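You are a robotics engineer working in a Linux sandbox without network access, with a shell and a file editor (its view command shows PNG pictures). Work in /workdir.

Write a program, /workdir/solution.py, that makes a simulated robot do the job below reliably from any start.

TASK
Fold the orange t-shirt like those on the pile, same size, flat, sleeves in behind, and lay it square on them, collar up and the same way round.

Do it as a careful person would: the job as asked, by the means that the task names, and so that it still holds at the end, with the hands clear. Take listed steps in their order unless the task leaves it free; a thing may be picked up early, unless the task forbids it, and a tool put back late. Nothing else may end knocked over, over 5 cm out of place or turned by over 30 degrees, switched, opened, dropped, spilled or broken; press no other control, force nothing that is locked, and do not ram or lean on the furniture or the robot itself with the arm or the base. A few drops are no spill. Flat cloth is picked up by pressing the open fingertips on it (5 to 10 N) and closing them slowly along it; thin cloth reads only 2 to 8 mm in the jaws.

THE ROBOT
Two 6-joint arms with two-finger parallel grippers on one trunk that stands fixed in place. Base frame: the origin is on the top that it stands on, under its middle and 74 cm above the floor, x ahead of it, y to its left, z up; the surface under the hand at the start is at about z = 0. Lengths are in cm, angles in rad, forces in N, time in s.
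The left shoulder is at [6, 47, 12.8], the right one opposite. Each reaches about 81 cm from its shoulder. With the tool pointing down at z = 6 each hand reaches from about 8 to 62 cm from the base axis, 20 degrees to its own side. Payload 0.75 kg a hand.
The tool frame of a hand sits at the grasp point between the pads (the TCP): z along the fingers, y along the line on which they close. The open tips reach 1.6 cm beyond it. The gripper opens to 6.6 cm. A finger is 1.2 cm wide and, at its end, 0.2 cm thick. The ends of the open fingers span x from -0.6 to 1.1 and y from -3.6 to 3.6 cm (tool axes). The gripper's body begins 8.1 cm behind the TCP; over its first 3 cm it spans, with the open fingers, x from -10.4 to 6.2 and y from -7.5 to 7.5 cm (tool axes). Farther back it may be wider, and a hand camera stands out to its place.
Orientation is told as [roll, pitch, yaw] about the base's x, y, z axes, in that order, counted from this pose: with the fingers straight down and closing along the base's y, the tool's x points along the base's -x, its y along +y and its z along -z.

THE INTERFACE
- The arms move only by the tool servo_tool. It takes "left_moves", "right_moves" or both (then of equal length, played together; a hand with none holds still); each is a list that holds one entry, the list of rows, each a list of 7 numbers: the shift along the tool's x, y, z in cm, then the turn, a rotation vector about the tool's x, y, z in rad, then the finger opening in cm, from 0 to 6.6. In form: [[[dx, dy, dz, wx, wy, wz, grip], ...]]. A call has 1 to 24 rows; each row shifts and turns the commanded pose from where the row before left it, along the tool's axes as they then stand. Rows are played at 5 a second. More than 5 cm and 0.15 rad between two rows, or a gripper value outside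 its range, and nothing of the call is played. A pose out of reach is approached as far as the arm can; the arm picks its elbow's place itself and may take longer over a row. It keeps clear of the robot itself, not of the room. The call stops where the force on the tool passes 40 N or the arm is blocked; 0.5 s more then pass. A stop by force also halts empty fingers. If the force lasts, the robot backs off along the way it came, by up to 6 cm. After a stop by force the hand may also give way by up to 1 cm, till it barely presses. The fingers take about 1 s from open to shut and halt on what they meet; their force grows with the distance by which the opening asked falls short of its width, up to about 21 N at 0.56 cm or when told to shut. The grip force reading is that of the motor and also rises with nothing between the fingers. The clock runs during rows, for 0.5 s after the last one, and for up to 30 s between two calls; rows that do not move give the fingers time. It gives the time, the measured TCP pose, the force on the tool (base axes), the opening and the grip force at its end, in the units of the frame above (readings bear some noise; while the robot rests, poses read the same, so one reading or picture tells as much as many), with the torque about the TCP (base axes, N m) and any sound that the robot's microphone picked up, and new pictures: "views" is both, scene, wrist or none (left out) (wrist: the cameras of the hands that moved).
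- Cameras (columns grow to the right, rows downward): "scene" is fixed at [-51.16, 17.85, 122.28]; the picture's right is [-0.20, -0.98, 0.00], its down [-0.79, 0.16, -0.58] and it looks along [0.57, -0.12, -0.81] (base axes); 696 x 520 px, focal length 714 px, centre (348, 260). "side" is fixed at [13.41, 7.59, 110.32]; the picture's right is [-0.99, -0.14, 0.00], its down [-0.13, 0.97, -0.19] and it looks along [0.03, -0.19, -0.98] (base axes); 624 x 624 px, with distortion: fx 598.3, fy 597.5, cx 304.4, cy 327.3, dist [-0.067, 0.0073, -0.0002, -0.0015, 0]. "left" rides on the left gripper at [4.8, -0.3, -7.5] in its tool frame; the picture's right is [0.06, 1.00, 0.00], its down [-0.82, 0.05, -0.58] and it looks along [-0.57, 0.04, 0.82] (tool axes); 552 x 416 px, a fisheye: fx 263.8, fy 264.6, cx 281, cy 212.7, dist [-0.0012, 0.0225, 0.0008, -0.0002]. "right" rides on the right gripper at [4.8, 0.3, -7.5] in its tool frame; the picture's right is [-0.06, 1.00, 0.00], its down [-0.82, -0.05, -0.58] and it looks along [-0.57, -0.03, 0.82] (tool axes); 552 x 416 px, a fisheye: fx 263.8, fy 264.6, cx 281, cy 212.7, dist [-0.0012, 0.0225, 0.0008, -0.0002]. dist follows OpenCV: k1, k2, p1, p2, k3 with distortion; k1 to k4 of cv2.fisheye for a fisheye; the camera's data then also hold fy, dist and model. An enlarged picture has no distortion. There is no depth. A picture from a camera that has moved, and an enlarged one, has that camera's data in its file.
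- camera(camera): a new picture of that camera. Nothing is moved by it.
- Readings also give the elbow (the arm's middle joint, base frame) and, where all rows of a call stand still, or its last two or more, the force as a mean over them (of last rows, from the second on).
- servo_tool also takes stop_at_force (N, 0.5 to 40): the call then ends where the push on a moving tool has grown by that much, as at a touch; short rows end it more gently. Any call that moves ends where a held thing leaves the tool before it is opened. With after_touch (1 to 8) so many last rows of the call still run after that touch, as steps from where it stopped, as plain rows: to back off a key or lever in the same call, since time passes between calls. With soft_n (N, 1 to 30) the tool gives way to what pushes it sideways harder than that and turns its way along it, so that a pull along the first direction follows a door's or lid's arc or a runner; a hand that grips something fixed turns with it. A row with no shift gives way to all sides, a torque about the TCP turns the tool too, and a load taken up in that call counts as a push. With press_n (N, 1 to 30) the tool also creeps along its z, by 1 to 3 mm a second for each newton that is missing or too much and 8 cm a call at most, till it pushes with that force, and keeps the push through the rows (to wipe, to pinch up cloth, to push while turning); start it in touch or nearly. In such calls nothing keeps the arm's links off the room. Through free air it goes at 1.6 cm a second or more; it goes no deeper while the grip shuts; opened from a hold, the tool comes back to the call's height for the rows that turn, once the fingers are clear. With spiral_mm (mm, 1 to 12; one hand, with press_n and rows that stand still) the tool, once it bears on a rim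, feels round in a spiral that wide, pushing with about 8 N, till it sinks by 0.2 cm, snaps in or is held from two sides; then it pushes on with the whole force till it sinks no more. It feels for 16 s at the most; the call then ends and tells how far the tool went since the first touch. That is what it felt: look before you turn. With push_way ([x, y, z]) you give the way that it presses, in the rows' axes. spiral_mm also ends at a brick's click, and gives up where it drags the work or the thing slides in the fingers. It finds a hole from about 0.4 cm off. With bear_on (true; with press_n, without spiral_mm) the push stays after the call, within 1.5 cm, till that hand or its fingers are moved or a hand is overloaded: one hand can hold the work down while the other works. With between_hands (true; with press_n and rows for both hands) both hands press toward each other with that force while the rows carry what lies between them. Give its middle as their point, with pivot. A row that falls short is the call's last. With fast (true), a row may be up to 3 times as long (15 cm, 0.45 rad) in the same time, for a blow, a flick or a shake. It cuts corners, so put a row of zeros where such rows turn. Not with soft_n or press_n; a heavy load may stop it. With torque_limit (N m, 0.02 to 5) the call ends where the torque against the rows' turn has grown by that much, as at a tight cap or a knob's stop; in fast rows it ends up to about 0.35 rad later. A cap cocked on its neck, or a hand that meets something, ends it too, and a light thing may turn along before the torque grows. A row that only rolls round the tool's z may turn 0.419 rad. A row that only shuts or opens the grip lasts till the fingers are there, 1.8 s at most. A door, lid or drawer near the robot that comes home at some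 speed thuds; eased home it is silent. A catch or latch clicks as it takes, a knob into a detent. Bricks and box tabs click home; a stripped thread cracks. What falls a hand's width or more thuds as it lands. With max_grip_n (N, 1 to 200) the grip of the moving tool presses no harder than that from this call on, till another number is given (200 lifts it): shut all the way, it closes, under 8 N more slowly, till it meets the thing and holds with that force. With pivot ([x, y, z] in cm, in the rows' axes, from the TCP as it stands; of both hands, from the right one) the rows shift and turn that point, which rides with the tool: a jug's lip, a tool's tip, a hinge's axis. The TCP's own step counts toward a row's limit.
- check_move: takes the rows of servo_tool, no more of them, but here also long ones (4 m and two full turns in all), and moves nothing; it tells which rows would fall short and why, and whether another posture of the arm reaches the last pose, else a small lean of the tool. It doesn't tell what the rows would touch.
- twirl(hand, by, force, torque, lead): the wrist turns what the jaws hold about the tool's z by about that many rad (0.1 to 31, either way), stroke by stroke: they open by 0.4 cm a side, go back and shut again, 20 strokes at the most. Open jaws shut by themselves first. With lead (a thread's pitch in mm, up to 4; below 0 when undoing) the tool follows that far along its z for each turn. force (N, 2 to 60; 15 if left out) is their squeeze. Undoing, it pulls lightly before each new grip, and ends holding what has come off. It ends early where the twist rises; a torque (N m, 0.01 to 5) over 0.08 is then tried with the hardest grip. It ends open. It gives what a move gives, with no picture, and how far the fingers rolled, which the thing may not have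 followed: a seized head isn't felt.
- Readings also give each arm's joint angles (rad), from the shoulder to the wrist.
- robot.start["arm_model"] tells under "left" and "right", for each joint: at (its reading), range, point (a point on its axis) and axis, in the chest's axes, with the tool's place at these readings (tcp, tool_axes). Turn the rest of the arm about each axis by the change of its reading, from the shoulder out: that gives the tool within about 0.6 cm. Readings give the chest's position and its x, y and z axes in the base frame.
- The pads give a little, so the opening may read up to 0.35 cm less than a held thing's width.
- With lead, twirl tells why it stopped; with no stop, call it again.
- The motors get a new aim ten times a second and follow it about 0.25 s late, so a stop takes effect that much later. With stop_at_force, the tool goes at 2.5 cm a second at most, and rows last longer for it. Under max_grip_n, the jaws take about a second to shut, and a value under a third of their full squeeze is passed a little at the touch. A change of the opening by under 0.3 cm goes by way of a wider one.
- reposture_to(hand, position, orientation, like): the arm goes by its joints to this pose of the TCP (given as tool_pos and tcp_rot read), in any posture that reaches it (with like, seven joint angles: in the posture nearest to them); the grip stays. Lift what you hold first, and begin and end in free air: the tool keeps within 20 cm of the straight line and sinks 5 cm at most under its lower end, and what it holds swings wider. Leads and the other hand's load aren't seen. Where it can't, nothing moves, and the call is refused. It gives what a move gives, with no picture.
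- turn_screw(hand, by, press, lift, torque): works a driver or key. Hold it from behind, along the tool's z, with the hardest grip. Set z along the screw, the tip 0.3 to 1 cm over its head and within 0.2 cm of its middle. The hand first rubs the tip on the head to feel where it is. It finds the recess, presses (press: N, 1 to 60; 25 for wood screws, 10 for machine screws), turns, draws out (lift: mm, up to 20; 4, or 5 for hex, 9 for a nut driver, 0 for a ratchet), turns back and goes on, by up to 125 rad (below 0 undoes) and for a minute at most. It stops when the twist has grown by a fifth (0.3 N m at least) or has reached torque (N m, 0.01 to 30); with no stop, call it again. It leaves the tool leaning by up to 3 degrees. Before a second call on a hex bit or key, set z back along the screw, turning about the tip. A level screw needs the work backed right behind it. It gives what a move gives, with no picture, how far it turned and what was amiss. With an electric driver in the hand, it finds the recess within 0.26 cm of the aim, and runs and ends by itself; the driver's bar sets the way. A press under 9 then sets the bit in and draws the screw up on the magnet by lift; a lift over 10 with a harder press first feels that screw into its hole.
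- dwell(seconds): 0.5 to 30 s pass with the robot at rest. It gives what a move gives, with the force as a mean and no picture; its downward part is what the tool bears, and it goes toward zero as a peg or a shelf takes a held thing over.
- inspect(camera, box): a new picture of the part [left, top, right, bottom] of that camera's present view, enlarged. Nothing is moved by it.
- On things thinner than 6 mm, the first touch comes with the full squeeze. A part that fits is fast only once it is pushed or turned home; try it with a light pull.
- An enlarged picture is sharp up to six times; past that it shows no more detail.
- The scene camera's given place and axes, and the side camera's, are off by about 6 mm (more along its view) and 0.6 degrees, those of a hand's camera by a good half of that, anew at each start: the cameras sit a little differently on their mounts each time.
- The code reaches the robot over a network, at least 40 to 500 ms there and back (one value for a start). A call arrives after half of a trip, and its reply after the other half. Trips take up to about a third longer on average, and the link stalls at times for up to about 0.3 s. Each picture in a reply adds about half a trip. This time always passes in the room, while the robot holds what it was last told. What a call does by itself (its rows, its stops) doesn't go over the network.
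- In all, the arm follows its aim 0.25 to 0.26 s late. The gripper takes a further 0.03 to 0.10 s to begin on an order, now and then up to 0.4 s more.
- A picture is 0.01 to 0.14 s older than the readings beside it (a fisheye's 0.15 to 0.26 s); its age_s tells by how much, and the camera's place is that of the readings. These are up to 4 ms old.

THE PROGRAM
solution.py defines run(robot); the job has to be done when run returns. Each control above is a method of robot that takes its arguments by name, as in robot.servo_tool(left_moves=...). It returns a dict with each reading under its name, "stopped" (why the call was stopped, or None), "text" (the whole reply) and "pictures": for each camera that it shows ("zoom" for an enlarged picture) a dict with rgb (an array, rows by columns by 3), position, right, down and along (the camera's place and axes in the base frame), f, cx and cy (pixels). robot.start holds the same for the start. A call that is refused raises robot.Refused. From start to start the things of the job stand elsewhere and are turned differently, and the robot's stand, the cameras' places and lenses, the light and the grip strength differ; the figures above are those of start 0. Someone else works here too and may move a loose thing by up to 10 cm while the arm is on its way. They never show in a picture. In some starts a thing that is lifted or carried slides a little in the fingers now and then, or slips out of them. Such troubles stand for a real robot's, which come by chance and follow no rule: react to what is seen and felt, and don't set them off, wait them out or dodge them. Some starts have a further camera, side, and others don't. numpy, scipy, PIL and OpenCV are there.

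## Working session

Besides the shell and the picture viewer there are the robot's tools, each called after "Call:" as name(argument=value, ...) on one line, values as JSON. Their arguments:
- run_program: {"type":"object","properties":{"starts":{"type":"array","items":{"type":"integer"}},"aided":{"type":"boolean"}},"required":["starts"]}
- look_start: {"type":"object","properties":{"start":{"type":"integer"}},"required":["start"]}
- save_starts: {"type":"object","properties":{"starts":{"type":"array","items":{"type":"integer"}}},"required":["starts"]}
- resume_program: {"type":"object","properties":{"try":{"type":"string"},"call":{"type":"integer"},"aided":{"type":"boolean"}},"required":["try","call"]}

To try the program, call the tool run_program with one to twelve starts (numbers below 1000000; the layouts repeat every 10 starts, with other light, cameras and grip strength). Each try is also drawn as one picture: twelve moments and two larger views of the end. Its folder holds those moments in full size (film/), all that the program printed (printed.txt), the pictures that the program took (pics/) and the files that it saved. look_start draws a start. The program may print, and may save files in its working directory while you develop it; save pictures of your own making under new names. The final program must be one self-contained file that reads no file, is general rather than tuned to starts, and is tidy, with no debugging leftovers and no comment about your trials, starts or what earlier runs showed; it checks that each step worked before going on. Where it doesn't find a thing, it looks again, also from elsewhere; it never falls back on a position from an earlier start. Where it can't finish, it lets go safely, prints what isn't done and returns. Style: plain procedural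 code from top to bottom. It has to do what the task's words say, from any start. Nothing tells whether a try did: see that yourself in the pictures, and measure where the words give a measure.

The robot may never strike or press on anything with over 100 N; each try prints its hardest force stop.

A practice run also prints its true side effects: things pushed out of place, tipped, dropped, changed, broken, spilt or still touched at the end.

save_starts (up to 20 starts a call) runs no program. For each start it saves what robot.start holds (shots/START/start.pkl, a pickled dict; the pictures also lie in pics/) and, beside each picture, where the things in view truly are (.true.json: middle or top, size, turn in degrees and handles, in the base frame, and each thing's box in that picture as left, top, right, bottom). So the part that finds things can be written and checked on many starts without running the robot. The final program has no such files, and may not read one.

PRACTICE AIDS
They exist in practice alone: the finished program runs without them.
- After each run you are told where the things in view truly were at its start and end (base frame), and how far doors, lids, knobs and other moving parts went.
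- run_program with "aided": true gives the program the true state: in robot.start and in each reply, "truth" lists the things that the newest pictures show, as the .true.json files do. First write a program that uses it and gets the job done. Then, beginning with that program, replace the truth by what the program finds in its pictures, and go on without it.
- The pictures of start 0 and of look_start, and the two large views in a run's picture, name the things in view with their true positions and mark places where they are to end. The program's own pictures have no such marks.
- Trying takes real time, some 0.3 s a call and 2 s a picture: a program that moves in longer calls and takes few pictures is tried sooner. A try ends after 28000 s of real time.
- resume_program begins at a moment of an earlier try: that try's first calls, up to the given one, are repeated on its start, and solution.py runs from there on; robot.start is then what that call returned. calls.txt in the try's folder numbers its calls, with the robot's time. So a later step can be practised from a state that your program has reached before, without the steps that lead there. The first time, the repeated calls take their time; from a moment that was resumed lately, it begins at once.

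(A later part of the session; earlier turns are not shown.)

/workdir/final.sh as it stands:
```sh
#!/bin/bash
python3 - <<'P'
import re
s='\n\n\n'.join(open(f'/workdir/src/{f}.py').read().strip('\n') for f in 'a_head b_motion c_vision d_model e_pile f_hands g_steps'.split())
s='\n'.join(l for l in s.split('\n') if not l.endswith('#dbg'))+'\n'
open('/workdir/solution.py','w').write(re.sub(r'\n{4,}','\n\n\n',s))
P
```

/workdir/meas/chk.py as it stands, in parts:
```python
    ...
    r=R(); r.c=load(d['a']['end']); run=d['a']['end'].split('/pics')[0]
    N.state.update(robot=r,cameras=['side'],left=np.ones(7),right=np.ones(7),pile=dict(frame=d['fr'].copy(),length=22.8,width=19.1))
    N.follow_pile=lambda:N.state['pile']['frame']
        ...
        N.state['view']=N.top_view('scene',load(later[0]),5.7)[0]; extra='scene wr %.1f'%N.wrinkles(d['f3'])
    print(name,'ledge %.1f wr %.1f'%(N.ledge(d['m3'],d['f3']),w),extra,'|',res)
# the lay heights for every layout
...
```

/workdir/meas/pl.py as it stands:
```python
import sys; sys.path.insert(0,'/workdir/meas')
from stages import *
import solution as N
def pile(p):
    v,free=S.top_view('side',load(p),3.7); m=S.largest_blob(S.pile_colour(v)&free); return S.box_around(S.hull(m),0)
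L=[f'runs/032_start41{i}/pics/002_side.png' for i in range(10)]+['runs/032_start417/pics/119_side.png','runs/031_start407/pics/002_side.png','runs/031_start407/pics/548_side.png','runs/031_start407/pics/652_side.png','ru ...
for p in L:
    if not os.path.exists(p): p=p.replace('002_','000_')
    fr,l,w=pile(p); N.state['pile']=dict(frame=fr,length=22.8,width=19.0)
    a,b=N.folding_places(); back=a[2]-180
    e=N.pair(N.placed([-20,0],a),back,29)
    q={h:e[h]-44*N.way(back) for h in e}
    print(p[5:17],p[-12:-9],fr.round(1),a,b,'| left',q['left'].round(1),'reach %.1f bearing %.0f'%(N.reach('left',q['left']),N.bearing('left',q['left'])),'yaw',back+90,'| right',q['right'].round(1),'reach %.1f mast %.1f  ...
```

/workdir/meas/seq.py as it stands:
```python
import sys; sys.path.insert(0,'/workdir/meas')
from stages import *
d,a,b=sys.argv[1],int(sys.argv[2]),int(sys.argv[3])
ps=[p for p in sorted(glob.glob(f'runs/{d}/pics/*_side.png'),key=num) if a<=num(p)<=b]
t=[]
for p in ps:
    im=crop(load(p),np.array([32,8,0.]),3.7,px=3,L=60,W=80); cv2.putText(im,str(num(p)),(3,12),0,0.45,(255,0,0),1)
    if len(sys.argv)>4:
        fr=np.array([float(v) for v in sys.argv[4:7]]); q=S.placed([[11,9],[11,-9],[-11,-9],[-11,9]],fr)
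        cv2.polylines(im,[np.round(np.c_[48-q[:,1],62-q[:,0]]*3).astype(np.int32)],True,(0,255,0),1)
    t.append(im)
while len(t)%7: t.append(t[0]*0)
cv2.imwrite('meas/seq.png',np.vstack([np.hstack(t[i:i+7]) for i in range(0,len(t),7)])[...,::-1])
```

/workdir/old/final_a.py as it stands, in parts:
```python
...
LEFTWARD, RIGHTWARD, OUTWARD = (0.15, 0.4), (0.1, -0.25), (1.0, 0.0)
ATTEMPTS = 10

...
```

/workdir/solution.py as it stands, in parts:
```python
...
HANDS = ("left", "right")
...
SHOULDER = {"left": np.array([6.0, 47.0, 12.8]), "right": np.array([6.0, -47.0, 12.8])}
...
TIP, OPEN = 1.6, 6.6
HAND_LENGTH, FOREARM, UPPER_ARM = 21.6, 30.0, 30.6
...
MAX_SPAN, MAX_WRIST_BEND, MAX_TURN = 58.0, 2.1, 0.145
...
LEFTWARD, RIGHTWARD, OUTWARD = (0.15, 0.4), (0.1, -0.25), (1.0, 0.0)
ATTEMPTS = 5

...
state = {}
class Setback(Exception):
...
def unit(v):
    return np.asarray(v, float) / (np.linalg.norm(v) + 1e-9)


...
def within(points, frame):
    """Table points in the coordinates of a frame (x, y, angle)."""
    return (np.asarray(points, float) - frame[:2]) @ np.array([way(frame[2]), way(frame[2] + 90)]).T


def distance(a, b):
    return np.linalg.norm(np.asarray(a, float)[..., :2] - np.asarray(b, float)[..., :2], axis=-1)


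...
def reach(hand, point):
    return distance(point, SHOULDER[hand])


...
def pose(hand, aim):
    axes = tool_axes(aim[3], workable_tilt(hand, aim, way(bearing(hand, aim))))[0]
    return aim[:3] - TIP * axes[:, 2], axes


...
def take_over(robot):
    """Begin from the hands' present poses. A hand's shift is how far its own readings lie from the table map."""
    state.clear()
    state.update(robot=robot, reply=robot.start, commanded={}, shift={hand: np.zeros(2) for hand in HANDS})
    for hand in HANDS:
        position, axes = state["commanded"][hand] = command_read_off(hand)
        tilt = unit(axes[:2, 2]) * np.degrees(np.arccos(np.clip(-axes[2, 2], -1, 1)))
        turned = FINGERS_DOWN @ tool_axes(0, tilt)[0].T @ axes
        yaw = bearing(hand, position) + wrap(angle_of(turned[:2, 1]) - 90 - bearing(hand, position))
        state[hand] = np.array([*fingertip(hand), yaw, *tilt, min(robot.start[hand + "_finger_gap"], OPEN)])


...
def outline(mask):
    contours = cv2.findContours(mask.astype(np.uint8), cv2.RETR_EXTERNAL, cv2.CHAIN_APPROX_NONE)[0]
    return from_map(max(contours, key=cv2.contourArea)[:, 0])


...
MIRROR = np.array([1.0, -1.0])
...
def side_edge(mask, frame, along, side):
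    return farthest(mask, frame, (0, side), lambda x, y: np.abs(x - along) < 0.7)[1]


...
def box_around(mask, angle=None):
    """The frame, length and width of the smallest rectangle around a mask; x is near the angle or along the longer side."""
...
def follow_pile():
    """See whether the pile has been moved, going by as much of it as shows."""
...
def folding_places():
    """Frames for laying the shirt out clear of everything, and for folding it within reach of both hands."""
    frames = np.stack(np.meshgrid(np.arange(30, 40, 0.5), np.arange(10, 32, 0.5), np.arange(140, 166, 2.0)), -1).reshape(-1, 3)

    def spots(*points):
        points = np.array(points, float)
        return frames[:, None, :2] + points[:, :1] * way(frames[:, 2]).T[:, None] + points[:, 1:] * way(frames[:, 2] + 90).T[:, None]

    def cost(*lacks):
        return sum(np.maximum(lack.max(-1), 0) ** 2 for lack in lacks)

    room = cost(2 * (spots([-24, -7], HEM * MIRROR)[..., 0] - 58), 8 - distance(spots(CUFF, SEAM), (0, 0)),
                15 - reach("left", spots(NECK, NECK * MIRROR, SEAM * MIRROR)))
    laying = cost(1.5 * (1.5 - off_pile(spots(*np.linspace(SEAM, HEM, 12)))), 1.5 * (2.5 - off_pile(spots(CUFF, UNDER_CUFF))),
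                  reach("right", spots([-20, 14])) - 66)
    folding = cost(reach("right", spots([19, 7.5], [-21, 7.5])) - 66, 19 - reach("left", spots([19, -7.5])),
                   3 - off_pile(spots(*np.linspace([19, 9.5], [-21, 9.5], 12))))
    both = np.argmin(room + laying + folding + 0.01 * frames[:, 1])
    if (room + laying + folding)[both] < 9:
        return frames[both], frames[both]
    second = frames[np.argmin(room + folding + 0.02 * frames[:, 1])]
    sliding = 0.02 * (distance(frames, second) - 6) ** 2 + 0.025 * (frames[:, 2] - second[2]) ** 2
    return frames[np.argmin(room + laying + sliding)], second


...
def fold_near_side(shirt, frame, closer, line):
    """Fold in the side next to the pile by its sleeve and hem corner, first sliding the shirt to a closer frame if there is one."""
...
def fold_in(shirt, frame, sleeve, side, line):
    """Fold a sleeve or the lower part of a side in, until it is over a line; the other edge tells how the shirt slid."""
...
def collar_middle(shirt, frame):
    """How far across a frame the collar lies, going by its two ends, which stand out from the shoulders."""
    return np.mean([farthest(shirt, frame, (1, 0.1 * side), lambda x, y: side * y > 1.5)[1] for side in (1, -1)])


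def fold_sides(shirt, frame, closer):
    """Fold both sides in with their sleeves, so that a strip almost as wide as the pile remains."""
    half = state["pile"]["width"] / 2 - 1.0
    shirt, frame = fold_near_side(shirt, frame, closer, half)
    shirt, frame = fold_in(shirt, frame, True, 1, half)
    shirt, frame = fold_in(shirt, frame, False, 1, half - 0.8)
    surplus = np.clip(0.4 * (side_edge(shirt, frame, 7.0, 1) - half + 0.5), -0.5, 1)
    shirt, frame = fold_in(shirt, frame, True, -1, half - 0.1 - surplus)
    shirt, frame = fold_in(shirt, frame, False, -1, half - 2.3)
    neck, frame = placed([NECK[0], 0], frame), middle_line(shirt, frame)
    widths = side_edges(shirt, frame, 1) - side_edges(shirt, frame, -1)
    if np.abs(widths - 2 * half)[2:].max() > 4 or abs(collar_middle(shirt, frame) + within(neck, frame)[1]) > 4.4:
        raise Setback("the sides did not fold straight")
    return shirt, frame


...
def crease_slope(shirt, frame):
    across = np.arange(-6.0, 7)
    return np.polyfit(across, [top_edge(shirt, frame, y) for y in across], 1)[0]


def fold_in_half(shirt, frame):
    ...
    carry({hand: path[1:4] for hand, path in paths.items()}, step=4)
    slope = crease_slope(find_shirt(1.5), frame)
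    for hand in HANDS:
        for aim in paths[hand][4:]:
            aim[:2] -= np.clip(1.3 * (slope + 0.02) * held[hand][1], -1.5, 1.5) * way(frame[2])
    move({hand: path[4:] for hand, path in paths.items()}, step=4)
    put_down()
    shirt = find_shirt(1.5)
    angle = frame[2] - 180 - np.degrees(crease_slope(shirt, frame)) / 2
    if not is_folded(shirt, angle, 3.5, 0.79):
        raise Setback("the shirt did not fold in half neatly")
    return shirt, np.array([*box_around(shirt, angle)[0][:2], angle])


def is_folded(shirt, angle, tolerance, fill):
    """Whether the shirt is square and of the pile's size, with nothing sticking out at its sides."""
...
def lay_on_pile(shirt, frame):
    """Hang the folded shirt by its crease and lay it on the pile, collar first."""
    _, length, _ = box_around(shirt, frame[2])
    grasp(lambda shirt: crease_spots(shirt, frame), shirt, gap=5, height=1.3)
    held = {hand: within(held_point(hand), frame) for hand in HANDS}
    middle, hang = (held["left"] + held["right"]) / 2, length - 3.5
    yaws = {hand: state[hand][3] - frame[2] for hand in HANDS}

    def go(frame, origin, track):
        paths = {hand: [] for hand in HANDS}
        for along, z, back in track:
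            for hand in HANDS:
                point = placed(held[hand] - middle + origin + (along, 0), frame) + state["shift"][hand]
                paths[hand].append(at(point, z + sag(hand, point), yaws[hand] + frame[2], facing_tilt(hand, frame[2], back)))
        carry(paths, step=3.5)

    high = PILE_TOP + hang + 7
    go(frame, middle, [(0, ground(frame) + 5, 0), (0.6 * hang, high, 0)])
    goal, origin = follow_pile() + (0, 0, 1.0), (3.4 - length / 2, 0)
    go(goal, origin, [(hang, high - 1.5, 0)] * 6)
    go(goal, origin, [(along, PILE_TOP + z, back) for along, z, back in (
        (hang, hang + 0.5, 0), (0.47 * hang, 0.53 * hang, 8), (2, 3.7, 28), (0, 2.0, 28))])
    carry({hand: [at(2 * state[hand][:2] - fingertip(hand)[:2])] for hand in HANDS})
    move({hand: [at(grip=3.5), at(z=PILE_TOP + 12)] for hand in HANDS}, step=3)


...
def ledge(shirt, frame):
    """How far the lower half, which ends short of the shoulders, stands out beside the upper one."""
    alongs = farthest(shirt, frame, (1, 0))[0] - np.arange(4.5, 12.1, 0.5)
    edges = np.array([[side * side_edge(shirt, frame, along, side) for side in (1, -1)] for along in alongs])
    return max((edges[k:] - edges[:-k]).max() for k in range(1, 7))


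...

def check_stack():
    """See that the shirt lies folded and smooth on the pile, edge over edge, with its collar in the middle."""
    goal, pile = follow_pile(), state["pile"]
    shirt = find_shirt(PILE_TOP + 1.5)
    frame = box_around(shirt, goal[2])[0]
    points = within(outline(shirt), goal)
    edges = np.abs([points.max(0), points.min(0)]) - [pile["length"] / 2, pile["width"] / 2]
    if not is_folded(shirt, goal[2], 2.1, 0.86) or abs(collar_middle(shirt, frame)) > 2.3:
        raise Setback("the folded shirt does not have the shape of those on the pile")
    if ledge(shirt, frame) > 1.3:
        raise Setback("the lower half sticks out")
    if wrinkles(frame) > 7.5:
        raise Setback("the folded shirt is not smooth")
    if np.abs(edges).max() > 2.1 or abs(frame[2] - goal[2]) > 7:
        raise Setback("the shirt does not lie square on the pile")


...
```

```bash
cd /workdir; python3 - <<'EOF'
import glob
def sub(a,b):
    fs=[f for f in glob.glob('src/*.py') if a in open(f).read()]; assert len(fs)==1,(a,fs)
    s=open(fs[0]).read(); assert s.count(a)==1,a; open(fs[0],'w').write(s.replace(a,b))
sub('''    return aim[:3] - TIP * axes[:, 2], axes
''','''    arm = aim[:3] - SHOULDER[hand]
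    too_far = max(np.linalg.norm(arm) - MAX_SPAN - HAND_LENGTH, 0)
    return aim[:3] - too_far * unit(arm) - TIP * axes[:, 2], axes
''')
sub('''reach("right", spots([-20, 14])) - 66)''','''reach("right", spots([-20, 14])) - 66, 3 * (reach("right", spots([24, 14.5])) - 71))''')
sub('''shift={hand: np.zeros(2) for hand in HANDS})
''','''shift={hand: np.zeros(2) for hand in HANDS},
                 fold_allowance=np.zeros(2), stack_allowance=np.zeros(3))
''')
sub('''    shirt, frame = fold_near_side(shirt, frame, closer, half)
    shirt, frame = fold_in(shirt, frame, True, 1, half)
    shirt, frame = fold_in(shirt, frame, False, 1, half - 0.8)
    surplus = np.clip(0.4 * (side_edge(shirt, frame, 7.0, 1) - half + 0.5), -0.5, 1)
    shirt, frame = fold_in(shirt, frame, True, -1, half - 0.1 - surplus)
    shirt, frame = fold_in(shirt, frame, False, -1, half - 2.3)
''','''    near, far = half + state["fold_allowance"]
    shirt, frame = fold_near_side(shirt, frame, closer, near)
    shirt, frame = fold_in(shirt, frame, True, 1, near)
    shirt, frame = fold_in(shirt, frame, False, 1, near - 0.8)
    surplus = np.clip(0.4 * (side_edge(shirt, frame, 7.0, 1) - half + 0.5), -0.5, 1)
    shirt, frame = fold_in(shirt, frame, True, -1, far + 0.05 - surplus)
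    shirt, frame = fold_in(shirt, frame, False, -1, far - 2.3)
''')
sub('''frame[2] - 180 - np.degrees(crease_slope(shirt, frame)) / 2''','''frame[2] - 180 - 0.8 * np.degrees(crease_slope(shirt, frame))''')
sub('''    goal, origin = follow_pile() + (0, 0, 1.0), (3.4 - length / 2, 0)
''','''    ahead, aside, turn = state["stack_allowance"]
    goal, origin = follow_pile() + (0, 0, 1.5 + turn), (3.4 - length / 2 + ahead, aside)
''')
sub('np.arange(4.5, 12.1, 0.5)','np.arange(3.5, 12.1, 0.5)')
sub('for k in range(1, 7))','for k in range(1, 5))')
sub('''def check_stack():''','''def adjust_allowances(shirt, frame, goal):
    """Arms and cameras keep their errors, so a further attempt allows for a part of what is amiss with this stack."""
    if distance(frame, goal) < 4 and is_folded(shirt, goal[2], 3.5, 0.79):
        too_wide = box_around(shirt, goal[2])[2] - state["pile"]["width"]
        fold = state["fold_allowance"] - 0.3 * collar_middle(shirt, frame) * MIRROR - 0.12 * too_wide
        stack = state["stack_allowance"] - 0.5 * np.array([*within(frame[:2], goal), frame[2] - goal[2]])
        state.update(fold_allowance=np.clip(fold, -0.9, 0.9), stack_allowance=np.clip(stack, (-1, -1, -5), (1, 1, 5)))


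def check_stack():''')
sub('''    points = within(outline(shirt), goal)
''','''    adjust_allowances(shirt, frame, goal)
    points = within(outline(shirt), goal)
''')
sub('ATTEMPTS = 5','ATTEMPTS = 1')
EOF
./final.sh; diff old/final_b5.py solution.py | grep '^>' ; python3 meas/pl.py | cut -c1-200
sed -i "s/N.state.update(robot=r,/N.state.update(fold_allowance=np.zeros(2),stack_allowance=np.zeros(3),robot=r,/; s/extra,'|',res)/extra,N.state['fold_allowance'].round(1),N.state['stack_allowance'].round(1),'|',res[:40])/" meas/chk.py; python3 meas/chk.py | grep -v "^40[0-9] "
```

```text
> ATTEMPTS = 1
>     arm = aim[:3] - SHOULDER[hand]
>     too_far = max(np.linalg.norm(arm) - MAX_SPAN - HAND_LENGTH, 0)
>     return aim[:3] - too_far * unit(arm) - TIP * axes[:, 2], axes
>     state.update(robot=robot, reply=robot.start, commanded={}, shift={hand: np.zeros(2) for hand in HANDS},
>                  fold_allowance=np.zeros(2), stack_allowance=np.zeros(3))
>                   reach("right", spots([-20, 14])) - 66, 3 * (reach("right", spots([24, 14.5])) - 71))
>     near, far = half + state["fold_allowance"]
>     shirt, frame = fold_near_side(shirt, frame, closer, near)
>     shirt, frame = fold_in(shirt, frame, True, 1, near)
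>     shirt, frame = fold_in(shirt, frame, False, 1, near - 0.8)
>     shirt, frame = fold_in(shirt, frame, True, -1, far + 0.05 - surplus)
>     shirt, frame = fold_in(shirt, frame, False, -1, far - 2.3)
>     angle = frame[2] - 180 - 0.8 * np.degrees(crease_slope(shirt, frame))
>     ahead, aside, turn = state["stack_allowance"]
>     goal, origin = follow_pile() + (0, 0, 1.5 + turn), (3.4 - length / 2 + ahead, aside)
>     alongs = farthest(shirt, frame, (1, 0))[0] - np.arange(3.5, 12.1, 0.5)
>     return max((edges[k:] - edges[:-k]).max() for k in range(1, 5))
> def adjust_allowances(shirt, frame, goal):
>     """Arms and cameras keep their errors, so a further attempt allows for a part of what is amiss with this stack."""
>     if distance(frame, goal) < 4 and is_folded(shirt, goal[2], 3.5, 0.79):
>         too_wide = box_around(shirt, goal[2])[2] - state["pile"]["width"]
>         fold = state["fold_allowance"] - 0.3 * collar_middle(shirt, frame) * MIRROR - 0.12 * too_wide
>         stack = state["stack_allowance"] - 0.5 * np.array([*within(frame[:2], goal), frame[2] - goal[2]])
>         state.update(fold_allowance=np.clip(fold, -0.9, 0.9), stack_allowance=np.clip(stack, (-1, -1, -5), (1, 1, 5)))
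> 
> 
>     adjust_allowances(shirt, frame, goal)
032_start410 002 [21.6 -9.5 26.6] [ 32.  19. 154.] [ 32.  19. 154.] | left [16.8 42.6] reach 11.7 bearing -22 yaw 64.0 | right [ 4.1 16.5] reach 63.5 mast 17.0 end 58.0
032_start411 002 [ 23.  -12.4  31. ] [ 32.   17.5 156. ] [ 32.   17.5 156. ] | left [16.  40.5] reach 11.9 bearing -33 yaw 66.0 | right [ 4.2 14. ] reach 61.0 mast 14.6 end 57.7
032_start412 002 [ 19.1 -13.6  -5.2] [ 31.   15.5 150. ] [ 31.   15.5 150. ] | left [17.5 40.1] reach 13.4 bearing -31 yaw 60.0 | right [ 3.  14.9] reach 62.0 mast 15.2 end 53.2
032_start413 002 [ 19.  -15.6 -19.2] [ 31.5  12.  144. ] [ 31.5  12.  144. ] | left [20.6 37.8] reach 17.2 bearing -32 yaw 54.0 | right [ 3.6 14.4] reach 61.4 mast 14.8 end 48.6
032_start414 002 [ 16.  -15.2  -4.8] [ 31.5  12.  142. ] [ 31.5  12.  142. ] | left [21.5 38.2] reach 17.8 bearing -30 yaw 52.0 | right [ 3.7 15.3] reach 62.4 mast 15.8 end 47.8
032_start415 002 [18.7 -3.1  4.8] [ 32.   23.5 148. ] [ 32.5  18.  158. ] | left [19.3 48.5] reach 13.4 bearing 6 yaw 58.0 | right [ 4.  23.9] reach 71.0 mast 24.2 end 59.3
032_start416 002 [ 19.6 -12.7   5.2] [ 31.5  16.5 154. ] [ 31.5  16.5 154. ] | left [16.3 40.1] reach 12.4 bearing -34 yaw 64.0 | right [ 3.6 14. ] reach 61.0 mast 14.4 end 55.8
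032_start417 002 [22.1 -2.  11.3] [ 32.5  26.  154. ] [ 33.   18.5 160. ] | left [17.3 49.6] reach 11.6 bearing 13 yaw 64.0 | right [ 4.6 23.5] reach 70.5 mast 23.9 end 63.8
032_start418 002 [ 15.9 -17.4 -19.2] [ 31.5  11.  142. ] [ 31.5  11.  142. ] | left [21.5 37.2] reach 18.3 bearing -32 yaw 52.0 | right [ 3.7 14.3] reach 61.4 mast 14.8 end 47.1
032_start419 002 [ 20.9 -12.5  -9.5] [ 30.5  16.  150. ] [ 30.5  16.  150. ] | left [17.  40.6] reach 12.7 bearing -30 yaw 60.0 | right [ 2.5 15.4] reach 62.5 mast 15.6 end 53.2
032_start417 119 [21.6 -0.   0. ] [ 33.  28. 156.] [ 32.5  20.  158. ] | left [17. 51.] reach 11.7 bearing 20 yaw 66.0 | right [ 5.2 24.5] reach 71.5 mast 25.1 end 66.5
031_start407 002 [22.2 -2.1 11.3] [ 32.5  26.  154. ] [ 33.   18.5 160. ] | left [17.3 49.6] reach 11.6 bearing 13 yaw 64.0 | right [ 4.6 23.5] reach 70.5 mast 23.9 end 63.8
031_start407 548 [20.8 -2.   3.7] [ 33.   25.5 152. ] [ 32.   19.5 158. ] | left [18.6 49.6] reach 12.9 bearing 12 yaw 62.0 | right [ 5. 24.] reach 71.0 mast 24.5 end 63.0
031_start407 652 [19.3 -1.9  2.4] [ 32.5  25.5 152. ] [ 32.5  18.  158. ] | left [18.1 49.6] reach 12.4 bearing 12 yaw 62.0 | right [ 4.5 24. ] reach 71.0 mast 24.4 end 62.7
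031_start405 002 [18.5 -4.   5. ] [ 32.   23.5 150. ] [ 32.5  18.  158. ] | left [18.5 48.1] reach 12.5 bearing 5 yaw 60.0 | right [ 4.  22.9] reach 70.0 mast 23.3 end 60.0
320.0 ledge 0.2 wr 0.0  [ 0.1 -0. ] [-0.   0.1 -0.2] | OK
321.0 ledge 0.3 wr 10.4  [-0.1  0. ] [-0.1  0.2  0.3] | the folded shirt is not smooth
323.0 ledge 0.3 wr 2.5  [-0.4 -0.1] [-0.4  0.1  0. ] | the folded shirt does not have the shape
324.0 ledge 0.0 wr 4.1  [ 0.3 -0.3] [-0.3 -0.7 -2.2] | OK
325.0 ledge 2.0 wr 0.0  [-0.  -0.3] [ 0.1 -0.   2.4] | the folded shirt does not have the shape
326.0 ledge 0.4 wr 0.0  [-0.4  0.6] [-0.2  0.1 -0.7] | OK
327.0 ledge 0.0 wr 0.3  [ 0.3 -0.5] [-0.2  0.3 -0.6] | OK
329.0 ledge 0.7 wr 0.0  [ 0.3 -0.2] [-0.4  0.8  2.3] | OK
335.0 ledge 0.3 wr 0.1 scene wr 0.0 [-0.6  0.4] [-0.3  0.2  0.7] | OK
337.0 ledge 0.0 wr 3.9  [-0.3 -0.2] [-0.2  0.4  1.7] | the folded shirt does not have the shape
340.0 ledge 0.1 wr 0.0  [ 0.2 -0.3] [-0.1 -0.1 -0.7] | OK
342.0 ledge 0.3 wr 2.0  [-0.1 -0. ] [-0.1  0.  -1. ] | OK
343.0 ledge 1.0 wr 3.4  [-0.2  0.4] [-0.4 -0.3  0. ] | OK
344.0 ledge 0.2 wr 0.9  [ 0.3 -0.1] [-0.3 -0.4 -1.8] | OK
345.0 ledge 0.3 wr 1.1 scene wr 0.1 [-0.3 -0.4] [-0.4 -0.8  0. ] | the folded shirt does not have the shape
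347.0 ledge 0.5 wr 2.8  [ 0.2 -0.3] [-0.2 -0.1  0.6] | the folded shirt does not have the shape
348.0 ledge 0.1 wr 0.1  [-0.3  0.3] [-0.5 -0.1 -0.7] | OK
400.0 ledge 2.5 wr 9.4  [ 0.6 -0.9] [-0.3  0.2  0. ] | the folded shirt does not have the shape
400.1 ledge 2.2 wr 3.2  [ 0.3 -0.6] [-0.2  0.2 -1. ] | the lower half sticks out
401.1 ledge 0.1 wr 0.0  [-0.1  0.1] [ 0.1  0.8 -2.1] | the folded shirt does not have the shape
401.2 ledge 0.2 wr 15.4  [-0.2  0.3] [-0.3  0.2  2.2] | the folded shirt is not smooth
402.0 ledge 0.4 wr 1.4  [-0.2  0.4] [-0.2  0.2  1.1] | OK
403.0 ledge 2.6 wr 2.8  [-0.6  0.5] [-0.1  0.  -2. ] | the folded shirt does not have the shape
403.1 ledge 0.5 wr 1.4  [-0.2  0.5] [-0.5  0.1  1.2] | OK
404.0 ledge 0.0 wr 1.3  [ 0.3 -0.2] [-0.5 -0.2 -2.4] | OK
405.0 ledge 0.5 wr 0.0 scene wr 0.1 [ 0.3 -0.9] [-0.4  0.2  0.6] | the folded shirt does not have the shape
405.1 ledge 0.1 wr 0.7  [-0.1 -0.4] [-0.5 -0.   3.6] | the shirt does not lie square on the pil
405.3 ledge 2.2 wr 1.1 scene wr 0.0 [ 0.2 -0.5] [-0.2  0.2  2.5] | the lower half sticks out
406.1 ledge 0.8 wr 0.0  [ 0.4 -0.8] [-0.2 -0.   1.9] | OK
408.0 ledge 0.1 wr 0.0  [-0.1  0.3] [-0.3  0.1  0.2] | OK
409.0 ledge 0.2 wr 1.5 scene wr 0.0 [ 0.4 -0.2] [-0.3  0.4 -1.4] | OK
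407.0 ledge 0.9 wr 0.0  [-0.1 -0.4] [0.2 0.6 3.4] | the shirt does not lie square on the pil
407.1 ledge 1.2 wr 0.0  [ 0.1 -0.6] [0.2 0.  5. ] | the folded shirt does not have the shape
407.2 ledge 1.1 wr 7.8  [-0.3 -0.1] [0.7 0.6 5. ] | the folded shirt is not smooth
407.3 ledge 0.6 wr 3.3  [ 0.5 -0.8] [ 1.  -0.1  5. ] | the shirt does not lie square on the pil
407.4 ledge 0.3 wr 3.6 scene wr 2.0 [-0.3 -0.2] [1.  0.2 5. ] | the folded shirt does not have the shape
407.5 ledge 1.0 wr 0.0 scene wr 0.0 [ 0.4 -0.5] [1.  0.4 5. ] | the shirt does not lie square on the pil
407.6 ledge 0.2 wr 0.6 scene wr 0.0 [-0.3  0.3] [1. 0. 5.] | the shirt does not lie square on the pil
410.0 ledge 0.3 wr 10.4  [0.1 0. ] [ 0.3 -0.  -2.1] | the folded shirt is not smooth
410.1 ledge 0.1 wr 4.1  [ 0.4 -0.6] [-0.4  0.5 -0. ] | OK
411.0 ledge 0.7 wr 7.1  [-0.3  0.4] [0.  0.3 0.4] | OK
412.0 ledge 0.4 wr 0.3  [ 0.1 -0.2] [-0.2  0.4  1. ] | OK
413.0 ledge 0.1 wr 0.0  [ 0.1 -0.1] [-0.4 -0.2  0. ] | OK
414.0 ledge 0.2 wr 0.3  [-0.2  0.3] [-0.4 -0.2 -2.4] | OK
415.0 ledge 0.8 wr 4.5 scene wr 0.0 [-0.5  0.1] [-0.3  0.3  2.4] | the shirt does not lie square on the pil
415.1 ledge 0.4 wr 0.0 scene wr 0.0 [-0.4  0. ] [-0.1  0.3  2.4] | the shirt does not lie square on the pil
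415.2 ledge 1.5 wr 0.0 scene wr 0.0 [-0.  -0.2] [-0.3  0.3  4. ] | the lower half sticks out
416.0 ledge 2.2 wr 0.1 scene wr 2.4 [ 0.7 -0.3] [-0.5 -0.2 -0.1] | the lower half sticks out
418.0 ledge 0.1 wr 0.1  [-0.6  0.3] [-0.4 -0.1 -2. ] | the folded shirt does not have the shape
418.1 ledge 0.7 wr 1.0  [-0.8  0.9] [-0.3 -0.3  0.7] | the folded shirt does not have the shape
419.0 ledge 0.2 wr 1.3 scene wr 0.0 [ 0.8 -0.5] [-0.   0.4  0. ] | OK
```

Call:
run_program(starts=[420,421,422,423,424,425,426,427,428,429])

```text
start 420: the program ran to its end; ended at 233 s after 96 calls; force stops 0; side effects: none; picture: runs/033_start420/film.png
truly, at the start (base frame, cm): orange t-shirt middle [11.1, 21.4, 2.6], its own corners (two of the hem, then the upper outer ends) [[12.9, 20.7, 0.1], [9.5, 26.5, 0.1], [7.3, 30.1, 0.5], [17.8, 14.1, 0.1]], the middle of its top edge [11.1, 32.9, 0.1], 24% lying open; wool dryer ball middle [51.4, -43.0, 3.3], turned -94.0 degrees
truly, at the end (base frame, cm): orange t-shirt middle [20.9, -10.2, 5.5], its own corners (two of the hem, then the upper outer ends) [[24.6, -4.1, 5.2], [28.8, -7.5, 5.9], [24.2, -13.9, 5.0], [21.1, -4.8, 5.7]], the middle of its top edge [32.2, -7.7, 4.3], 28% lying open; shirt basket middle [25.4, 72.0, 3.8], turned 0.0 degrees; wool dryer ball middle [51.4, -43.0, 3.3], turned -94.0 degrees; wool dryer ball middle [50.4, 73.0, 3.3], turned -93.0 degrees; folded blue t-shirt middle [21.4, -9.1, 3.1], turned -64.0 degrees; folded teal t-shirt middle [22.1, -8.6, 1.0], turned -66.0 degrees
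Attempt 1 ended because the shirt does not lie square on the pile.
Not done: the orange shirt does not lie neatly folded on the pile.

start 421: the program ran to its end; ended at 235 s after 97 calls; force stops 0; side effects: none; picture: runs/033_start421/film.png
truly, at the start (base frame, cm): orange t-shirt middle [11.1, 21.4, 2.6], its own corners (two of the hem, then the upper outer ends) [[12.9, 20.7, 0.1], [9.5, 26.5, 0.1], [7.3, 30.1, 0.5], [17.8, 14.1, 0.1]], the middle of its top edge [11.1, 32.9, 0.1], 24% lying open; wool dryer ball middle [51.4, -43.0, 3.3], turned -94.0 degrees; folded blue t-shirt middle [22.7, -12.1, 3.1], turned -59.0 degrees; shirt basket middle [25.4, 72.0, 3.8], turned 0.0 degrees; folded teal t-shirt middle [23.3, -11.6, 1.0], turned -62.0 degrees
truly, at the end (base frame, cm): orange t-shirt middle [21.6, -12.8, 5.7], its own corners (two of the hem, then the upper outer ends) [[28.5, -6.4, 5.8], [30.4, -14.4, 5.4], [24.2, -11.0, 4.7], [19.8, -5.9, 6.4]], the middle of its top edge [30.3, -7.1, 4.5], 25% lying open; shirt basket middle [25.4, 72.0, 3.8], turned 0.0 degrees; wool dryer ball middle [51.4, -43.0, 3.3], turned -94.0 degrees; folded blue t-shirt middle [22.7, -12.1, 3.1], turned -59.0 degrees; folded teal t-shirt middle [23.3, -11.6, 1.0], turned -62.0 degrees; wool dryer ball middle [50.4, 73.0, 3.3], turned -93.0 degrees
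The orange shirt lies folded on the pile.

start 422: the program ran to its end; ended at 240 s after 107 calls; force stops 0; side effects: none; picture: runs/033_start422/film.png
truly, at the start (base frame, cm): orange t-shirt middle [11.1, 21.4, 2.6], its own corners (two of the hem, then the upper outer ends) [[12.9, 20.7, 0.1], [9.5, 26.5, 0.1], [7.3, 30.1, 0.5], [17.8, 14.1, 0.1]], the middle of its top edge [11.1, 32.9, 0.1], 24% lying open; wool dryer ball middle [51.4, -43.0, 3.3], turned -94.0 degrees; shirt basket middle [25.4, 72.0, 3.8], turned 0.0 degrees; wool dryer ball middle [50.4, 73.0, 3.3], turned -93.0 degrees; folded blue t-shirt middle [18.6, -14.0, 3.1], turned -95.0 degrees; folded teal t-shirt middle [19.6, -14.2, 1.0], turned -98.0 degrees
truly, at the end (base frame, cm): orange t-shirt middle [17.4, -14.5, 5.7], its own corners (two of the hem, then the upper outer ends) [[27.0, -11.8, 5.6], [23.1, -22.3, 4.3], [17.9, -16.8, 6.2], [17.2, -6.8, 5.0]], the middle of its top edge [27.7, -16.2, 4.3], 26% lying open; shirt basket middle [25.4, 72.0, 3.8], turned 0.0 degrees; wool dryer ball middle [51.4, -43.0, 3.3], turned -94.0 degrees; folded blue t-shirt middle [18.6, -14.0, 3.1], turned -95.0 degrees; folded teal t-shirt middle [19.6, -14.2, 1.0], turned -98.0 degrees; wool dryer ball middle [50.4, 73.0, 3.3], turned -93.0 degrees
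The orange shirt lies folded on the pile.

start 423: the program ran to its end; ended at 214 s after 91 calls; force stops 0; side effects: none; picture: runs/033_start423/film.png
truly, at the start (base frame, cm): orange t-shirt middle [11.1, 21.4, 2.6], its own corners (two of the hem, then the upper outer ends) [[12.9, 20.7, 0.1], [9.5, 26.5, 0.1], [7.3, 30.1, 0.5], [17.8, 14.1, 0.1]], the middle of its top edge [11.1, 32.9, 0.1], 24% lying open; wool dryer ball middle [51.4, -43.0, 3.3], turned -94.0 degrees; shirt basket middle [25.4, 72.0, 3.8], turned 0.0 degrees; folded blue t-shirt middle [20.0, -15.9, 3.1], turned -109.0 degrees; wool dryer ball middle [50.4, 73.0, 3.3], turned -93.0 degrees; folded teal t-shirt middle [20.9, -15.7, 1.0], turned -111.0 degrees
truly, at the end (base frame, cm): orange t-shirt middle [19.1, -15.6, 5.7], its own corners (two of the hem, then the upper outer ends) [[26.8, -16.6, 5.5], [23.3, -22.4, 5.0], [19.0, -23.2, 6.2], [21.7, -10.4, 5.2]], the middle of its top edge [29.9, -18.6, 4.3], 26% lying open; shirt basket middle [25.4, 72.0, 3.8], turned 0.0 degrees; wool dryer ball middle [51.4, -43.0, 3.3], turned -94.0 degrees; folded blue t-shirt middle [20.0, -15.9, 3.1], turned -109.0 degrees; folded teal t-shirt middle [20.9, -15.7, 1.0], turned -111.0 degrees; wool dryer ball middle [50.4, 73.0, 3.3], turned -93.0 degrees
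The orange shirt lies folded on the pile.

start 424: the program ran to its end; ended at 258 s after 94 calls; force stops 0; side effects: none; picture: runs/033_start424/film.png
truly, at the start (base frame, cm): orange t-shirt middle [11.1, 21.4, 2.6], its own corners (two of the hem, then the upper outer ends) [[12.9, 20.7, 0.1], [9.5, 26.5, 0.1], [7.3, 30.1, 0.5], [17.8, 14.1, 0.1]], the middle of its top edge [11.1, 32.9, 0.1], 24% lying open; wool dryer ball middle [51.4, -43.0, 3.3], turned -94.0 degrees; shirt basket middle [25.4, 72.0, 3.8], turned 0.0 degrees; folded blue t-shirt middle [16.3, -16.0, 3.1], turned -95.0 degrees; folded teal t-shirt middle [17.3, -16.2, 1.0], turned -98.0 degrees; wool dryer ball middle [50.4, 73.0, 3.3], turned -93.0 degrees
truly, at the end (base frame, cm): orange t-shirt middle [15.0, -15.4, 5.8], its own corners (two of the hem, then the upper outer ends) [[23.9, -14.7, 5.7], [20.4, -20.7, 5.6], [12.1, -22.3, 7.0], [19.0, -6.7, 4.0]], the middle of its top edge [26.5, -15.9, 4.3], 24% lying open; shirt basket middle [25.4, 72.0, 3.8], turned 0.0 degrees; wool dryer ball middle [51.4, -43.0, 3.3], turned -94.0 degrees; folded blue t-shirt middle [16.3, -16.0, 3.1], turned -95.0 degrees; folded teal t-shirt middle [17.3, -16.2, 1.0], turned -98.0 degrees; wool dryer ball middle [50.4, 73.0, 3.3], turned -93.0 degrees
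Attempt 1 ended because the folded shirt is not smooth.
Not done: the orange shirt does not lie neatly folded on the pile.

start 425: the program ran to its end; ended at 167 s after 75 calls; force stops 0; side effects: none; picture: runs/033_start425/film.png
truly, at the start (base frame, cm): orange t-shirt middle [11.1, 21.4, 2.6], its own corners (two of the hem, then the upper outer ends) [[12.9, 20.7, 0.1], [9.5, 26.5, 0.1], [7.3, 30.1, 0.5], [17.8, 14.1, 0.1]], the middle of its top edge [11.1, 32.9, 0.1], 24% lying open; wool dryer ball middle [51.4, -43.0, 3.3], turned -94.0 degrees; shirt basket middle [25.4, 72.0, 3.8], turned 0.0 degrees; wool dryer ball middle [50.4, 73.0, 3.3], turned -93.0 degrees
truly, at the end (base frame, cm): orange t-shirt middle [30.2, 20.0, 1.1], its own corners (two of the hem, then the upper outer ends) [[34.4, 35.0, 0.2], [50.3, 13.6, 0.2], [21.0, 18.3, 2.2], [21.9, 19.4, 4.0]], the middle of its top edge [14.0, 25.5, 0.2], 43% lying open; shirt basket middle [25.4, 72.0, 3.8], turned 0.0 degrees; wool dryer ball middle [51.4, -43.0, 3.3], turned -94.0 degrees; wool dryer ball middle [50.4, 73.0, 3.3], turned -93.0 degrees; folded blue t-shirt middle [18.8, -3.5, 3.1], turned -85.0 degrees
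Attempt 1 ended because the sides did not fold straight.
Not done: the orange shirt does not lie neatly folded on the pile.

start 426: the program ran to its end; ended at 211 s after 93 calls; force stops 0; side effects: none; picture: runs/033_start426/film.png
truly, at the start (base frame, cm): orange t-shirt middle [11.1, 21.4, 2.6], its own corners (two of the hem, then the upper outer ends) [[12.9, 20.7, 0.1], [9.5, 26.5, 0.1], [7.3, 30.1, 0.5], [17.8, 14.1, 0.1]], the middle of its top edge [11.1, 32.9, 0.1], 24% lying open; wool dryer ball middle [51.4, -43.0, 3.3], turned -94.0 degrees; folded blue t-shirt middle [19.9, -13.7, 3.1], turned -85.0 degrees; folded teal t-shirt middle [21.2, -12.9, 1.0], turned -88.0 degrees; shirt basket middle [25.4, 72.0, 3.8], turned 0.0 degrees
truly, at the end (base frame, cm): orange t-shirt middle [20.6, -13.3, 5.5], its own corners (two of the hem, then the upper outer ends) [[26.9, -6.2, 4.7], [29.7, -17.0, 4.3], [21.9, -16.9, 5.1], [19.1, -5.9, 5.0]], the middle of its top edge [31.9, -13.0, 3.3], 28% lying open; shirt basket middle [25.4, 72.0, 3.8], turned 0.0 degrees; wool dryer ball middle [51.4, -43.0, 3.3], turned -94.0 degrees; folded blue t-shirt middle [19.9, -13.7, 3.1], turned -85.0 degrees; folded teal t-shirt middle [21.2, -12.9, 1.0], turned -88.0 degrees; wool dryer ball middle [50.4, 73.0, 3.3], turned -93.0 degrees
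Attempt 1 ended because the folded shirt is not smooth.
Not done: the orange shirt does not lie neatly folded on the pile.

start 427: the program ran to its end; ended at 252 s after 107 calls; force stops 0; side effects: none; picture: runs/033_start427/film.png
truly, at the start (base frame, cm): orange t-shirt middle [11.1, 21.4, 2.6], its own corners (two of the hem, then the upper outer ends) [[12.9, 20.7, 0.1], [9.5, 26.5, 0.1], [7.3, 30.1, 0.5], [17.8, 14.1, 0.1]], the middle of its top edge [11.1, 32.9, 0.1], 24% lying open; wool dryer ball middle [51.4, -43.0, 3.3], turned -94.0 degrees; wool dryer ball middle [50.4, 73.0, 3.3], turned -93.0 degrees; shirt basket middle [25.4, 72.0, 3.8], turned 0.0 degrees
truly, at the end (base frame, cm): orange t-shirt middle [32.4, 17.3, 1.0], its own corners (two of the hem, then the upper outer ends) [[52.1, 13.9, 1.7], [51.3, 5.3, 1.5], [26.5, 15.3, 0.9], [27.4, 21.5, 3.6]], the middle of its top edge [13.8, 23.6, 0.2], 48% lying open; shirt basket middle [25.4, 72.0, 3.8], turned 0.0 degrees; wool dryer ball middle [51.4, -43.0, 3.3], turned -94.0 degrees; wool dryer ball middle [50.4, 73.0, 3.3], turned -93.0 degrees; folded blue t-shirt middle [22.3, -2.6, 3.1], turned -79.0 degrees
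Attempt 1 ended because the sides did not fold straight.
Not done: the orange shirt does not lie neatly folded on the pile.

start 428: the program ran to its end; ended at 251 s after 91 calls; force stops 0; side effects: none; picture: runs/033_start428/film.png
truly, at the start (base frame, cm): orange t-shirt middle [11.1, 21.4, 2.6], its own corners (two of the hem, then the upper outer ends) [[12.9, 20.7, 0.1], [9.5, 26.5, 0.1], [7.3, 30.1, 0.5], [17.8, 14.1, 0.1]], the middle of its top edge [11.1, 32.9, 0.1], 24% lying open; wool dryer ball middle [51.4, -43.0, 3.3], turned -94.0 degrees; folded blue t-shirt middle [17.0, -17.8, 3.1], turned -109.0 degrees; shirt basket middle [25.4, 72.0, 3.8], turned 0.0 degrees; folded teal t-shirt middle [17.9, -17.6, 1.0], turned -111.0 degrees
truly, at the end (base frame, cm): orange t-shirt middle [16.5, -17.9, 5.5], its own corners (two of the hem, then the upper outer ends) [[24.0, -19.9, 5.9], [21.1, -20.2, 4.7], [20.9, -19.0, 5.0], [17.4, -12.3, 5.0]], the middle of its top edge [26.6, -21.9, 4.5], 28% lying open; shirt basket middle [25.4, 72.0, 3.8], turned 0.0 degrees; wool dryer ball middle [51.4, -43.0, 3.3], turned -94.0 degrees; folded blue t-shirt middle [16.9, -17.8, 3.1], turned -109.0 degrees; folded teal t-shirt middle [17.9, -17.6, 1.0], turned -111.0 degrees; wool dryer ball middle [50.4, 73.0, 3.3], turned -93.0 degrees
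The orange shirt lies folded on the pile.

start 429: the program ran to its end; ended at 226 s after 97 calls; force stops 0; side effects: none; picture: runs/033_start429/film.png
truly, at the start (base frame, cm): orange t-shirt middle [11.1, 21.4, 2.6], its own corners (two of the hem, then the upper outer ends) [[12.9, 20.7, 0.1], [9.5, 26.5, 0.1], [7.3, 30.1, 0.5], [17.8, 14.1, 0.1]], the middle of its top edge [11.1, 32.9, 0.1], 24% lying open; wool dryer ball middle [51.4, -43.0, 3.3], turned -94.0 degrees; folded blue t-shirt middle [20.3, -12.7, 3.1], turned -100.0 degrees; folded teal t-shirt middle [21.3, -12.9, 1.0], turned -103.0 degrees; shirt basket middle [25.4, 72.0, 3.8], turned 0.0 degrees
truly, at the end (base frame, cm): orange t-shirt middle [19.1, -13.1, 5.6], its own corners (two of the hem, then the upper outer ends) [[28.8, -9.6, 5.8], [25.0, -20.7, 5.3], [19.5, -14.6, 4.7], [18.2, -5.7, 5.1]], the middle of its top edge [28.7, -16.9, 4.3], 28% lying open; shirt basket middle [25.4, 72.0, 3.8], turned 0.0 degrees; wool dryer ball middle [51.4, -43.0, 3.3], turned -94.0 degrees; folded blue t-shirt middle [20.3, -12.7, 3.1], turned -100.0 degrees; folded teal t-shirt middle [21.3, -12.9, 1.0], turned -103.0 degrees; wool dryer ball middle [50.4, 73.0, 3.3], turned -93.0 degrees
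The orange shirt lies folded on the pile.
```

```bash
cd /workdir; cp solution.py old/final_c1.py; sed -i 's/^ATTEMPTS = 1$/ATTEMPTS = 12/' src/a_head.py; ./final.sh; cp solution.py old/final_c12.py; diff old/final_c1.py solution.py; python3 meas/end31.py 033 420 421 422 423 424 426 428 429 429 429 | head -8; python3 meas/seq.py 033_start425 55 500; cp meas/seq.png meas/a.png;  python3 meas/seq.py 033_start427 60 500; python3 -c "
import cv2,numpy as np
cv2.imwrite('meas/ab.png',np.vstack([cv2.imread('meas/a.png'),cv2.imread('meas/seq.png')]))
e=cv2.imread('meas/end033.png'); cv2.imwrite('meas/end033b.png',e[340:])"
```

```text
27c27
< ATTEMPTS = 1
---
> ATTEMPTS = 12
420 pile [21.2 -8.8 26.6] 21.8 18.2 | shirt 23.3 x 19.6 turn -8.1 fill 0.88 edges(collar,left,crease,right) [ 0.6 -0.8 -0.4  2.4] collar off -1.5
421 pile [ 23.  -13.2  31. ] 21.6 18.2 | shirt 22.2 x 18.1 turn 0.6 fill 0.88 edges(collar,left,crease,right) [-0.5 -0.7 -0.2 -0. ] collar off 0.1
422 pile [ 18.7 -13.2  -5.7] 22.0 18.1 | shirt 22.1 x 18.7 turn -5.3 fill 0.90 edges(collar,left,crease,right) [-0.1 -0.7 -0.5  1.3] collar off 0.3
423 pile [ 19.9 -15.3 -19.7] 22.0 18.1 | shirt 23.3 x 18.5 turn 1.2 fill 0.87 edges(collar,left,crease,right) [ 0.5  0.3 -0.1 -0.6] collar off 0.2
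424 pile [ 16.9 -15.8  -4.8] 21.8 18.0 | shirt 22.4 x 17.4 turn 4.8 fill 0.88 edges(collar,left,crease,right) [ 0.1  0.2 -0.7 -0.9] collar off -0.6
426 pile [ 19.  -13.3   4.8] 21.6 18.0 | shirt 22.3 x 19.8 turn 0.4 fill 0.89 edges(collar,left,crease,right) [ 1.5  0.6 -2.   0.3] collar off -0.7
428 pile [ 16.2 -16.8 -18.4] 21.9 18.2 | shirt 21.8 x 19.3 turn -5.9 fill 0.91 edges(collar,left,crease,right) [ 0.8 -0.3 -0.8  1.6] collar off 0.8
429 pile [ 20.2 -13.6  -9.9] 21.8 18.1 | shirt 21.5 x 20.6 turn -3.9 fill 0.90 edges(collar,left,crease,right) [-0.6  0.3 -0.5  1.9] collar off 0.4
```

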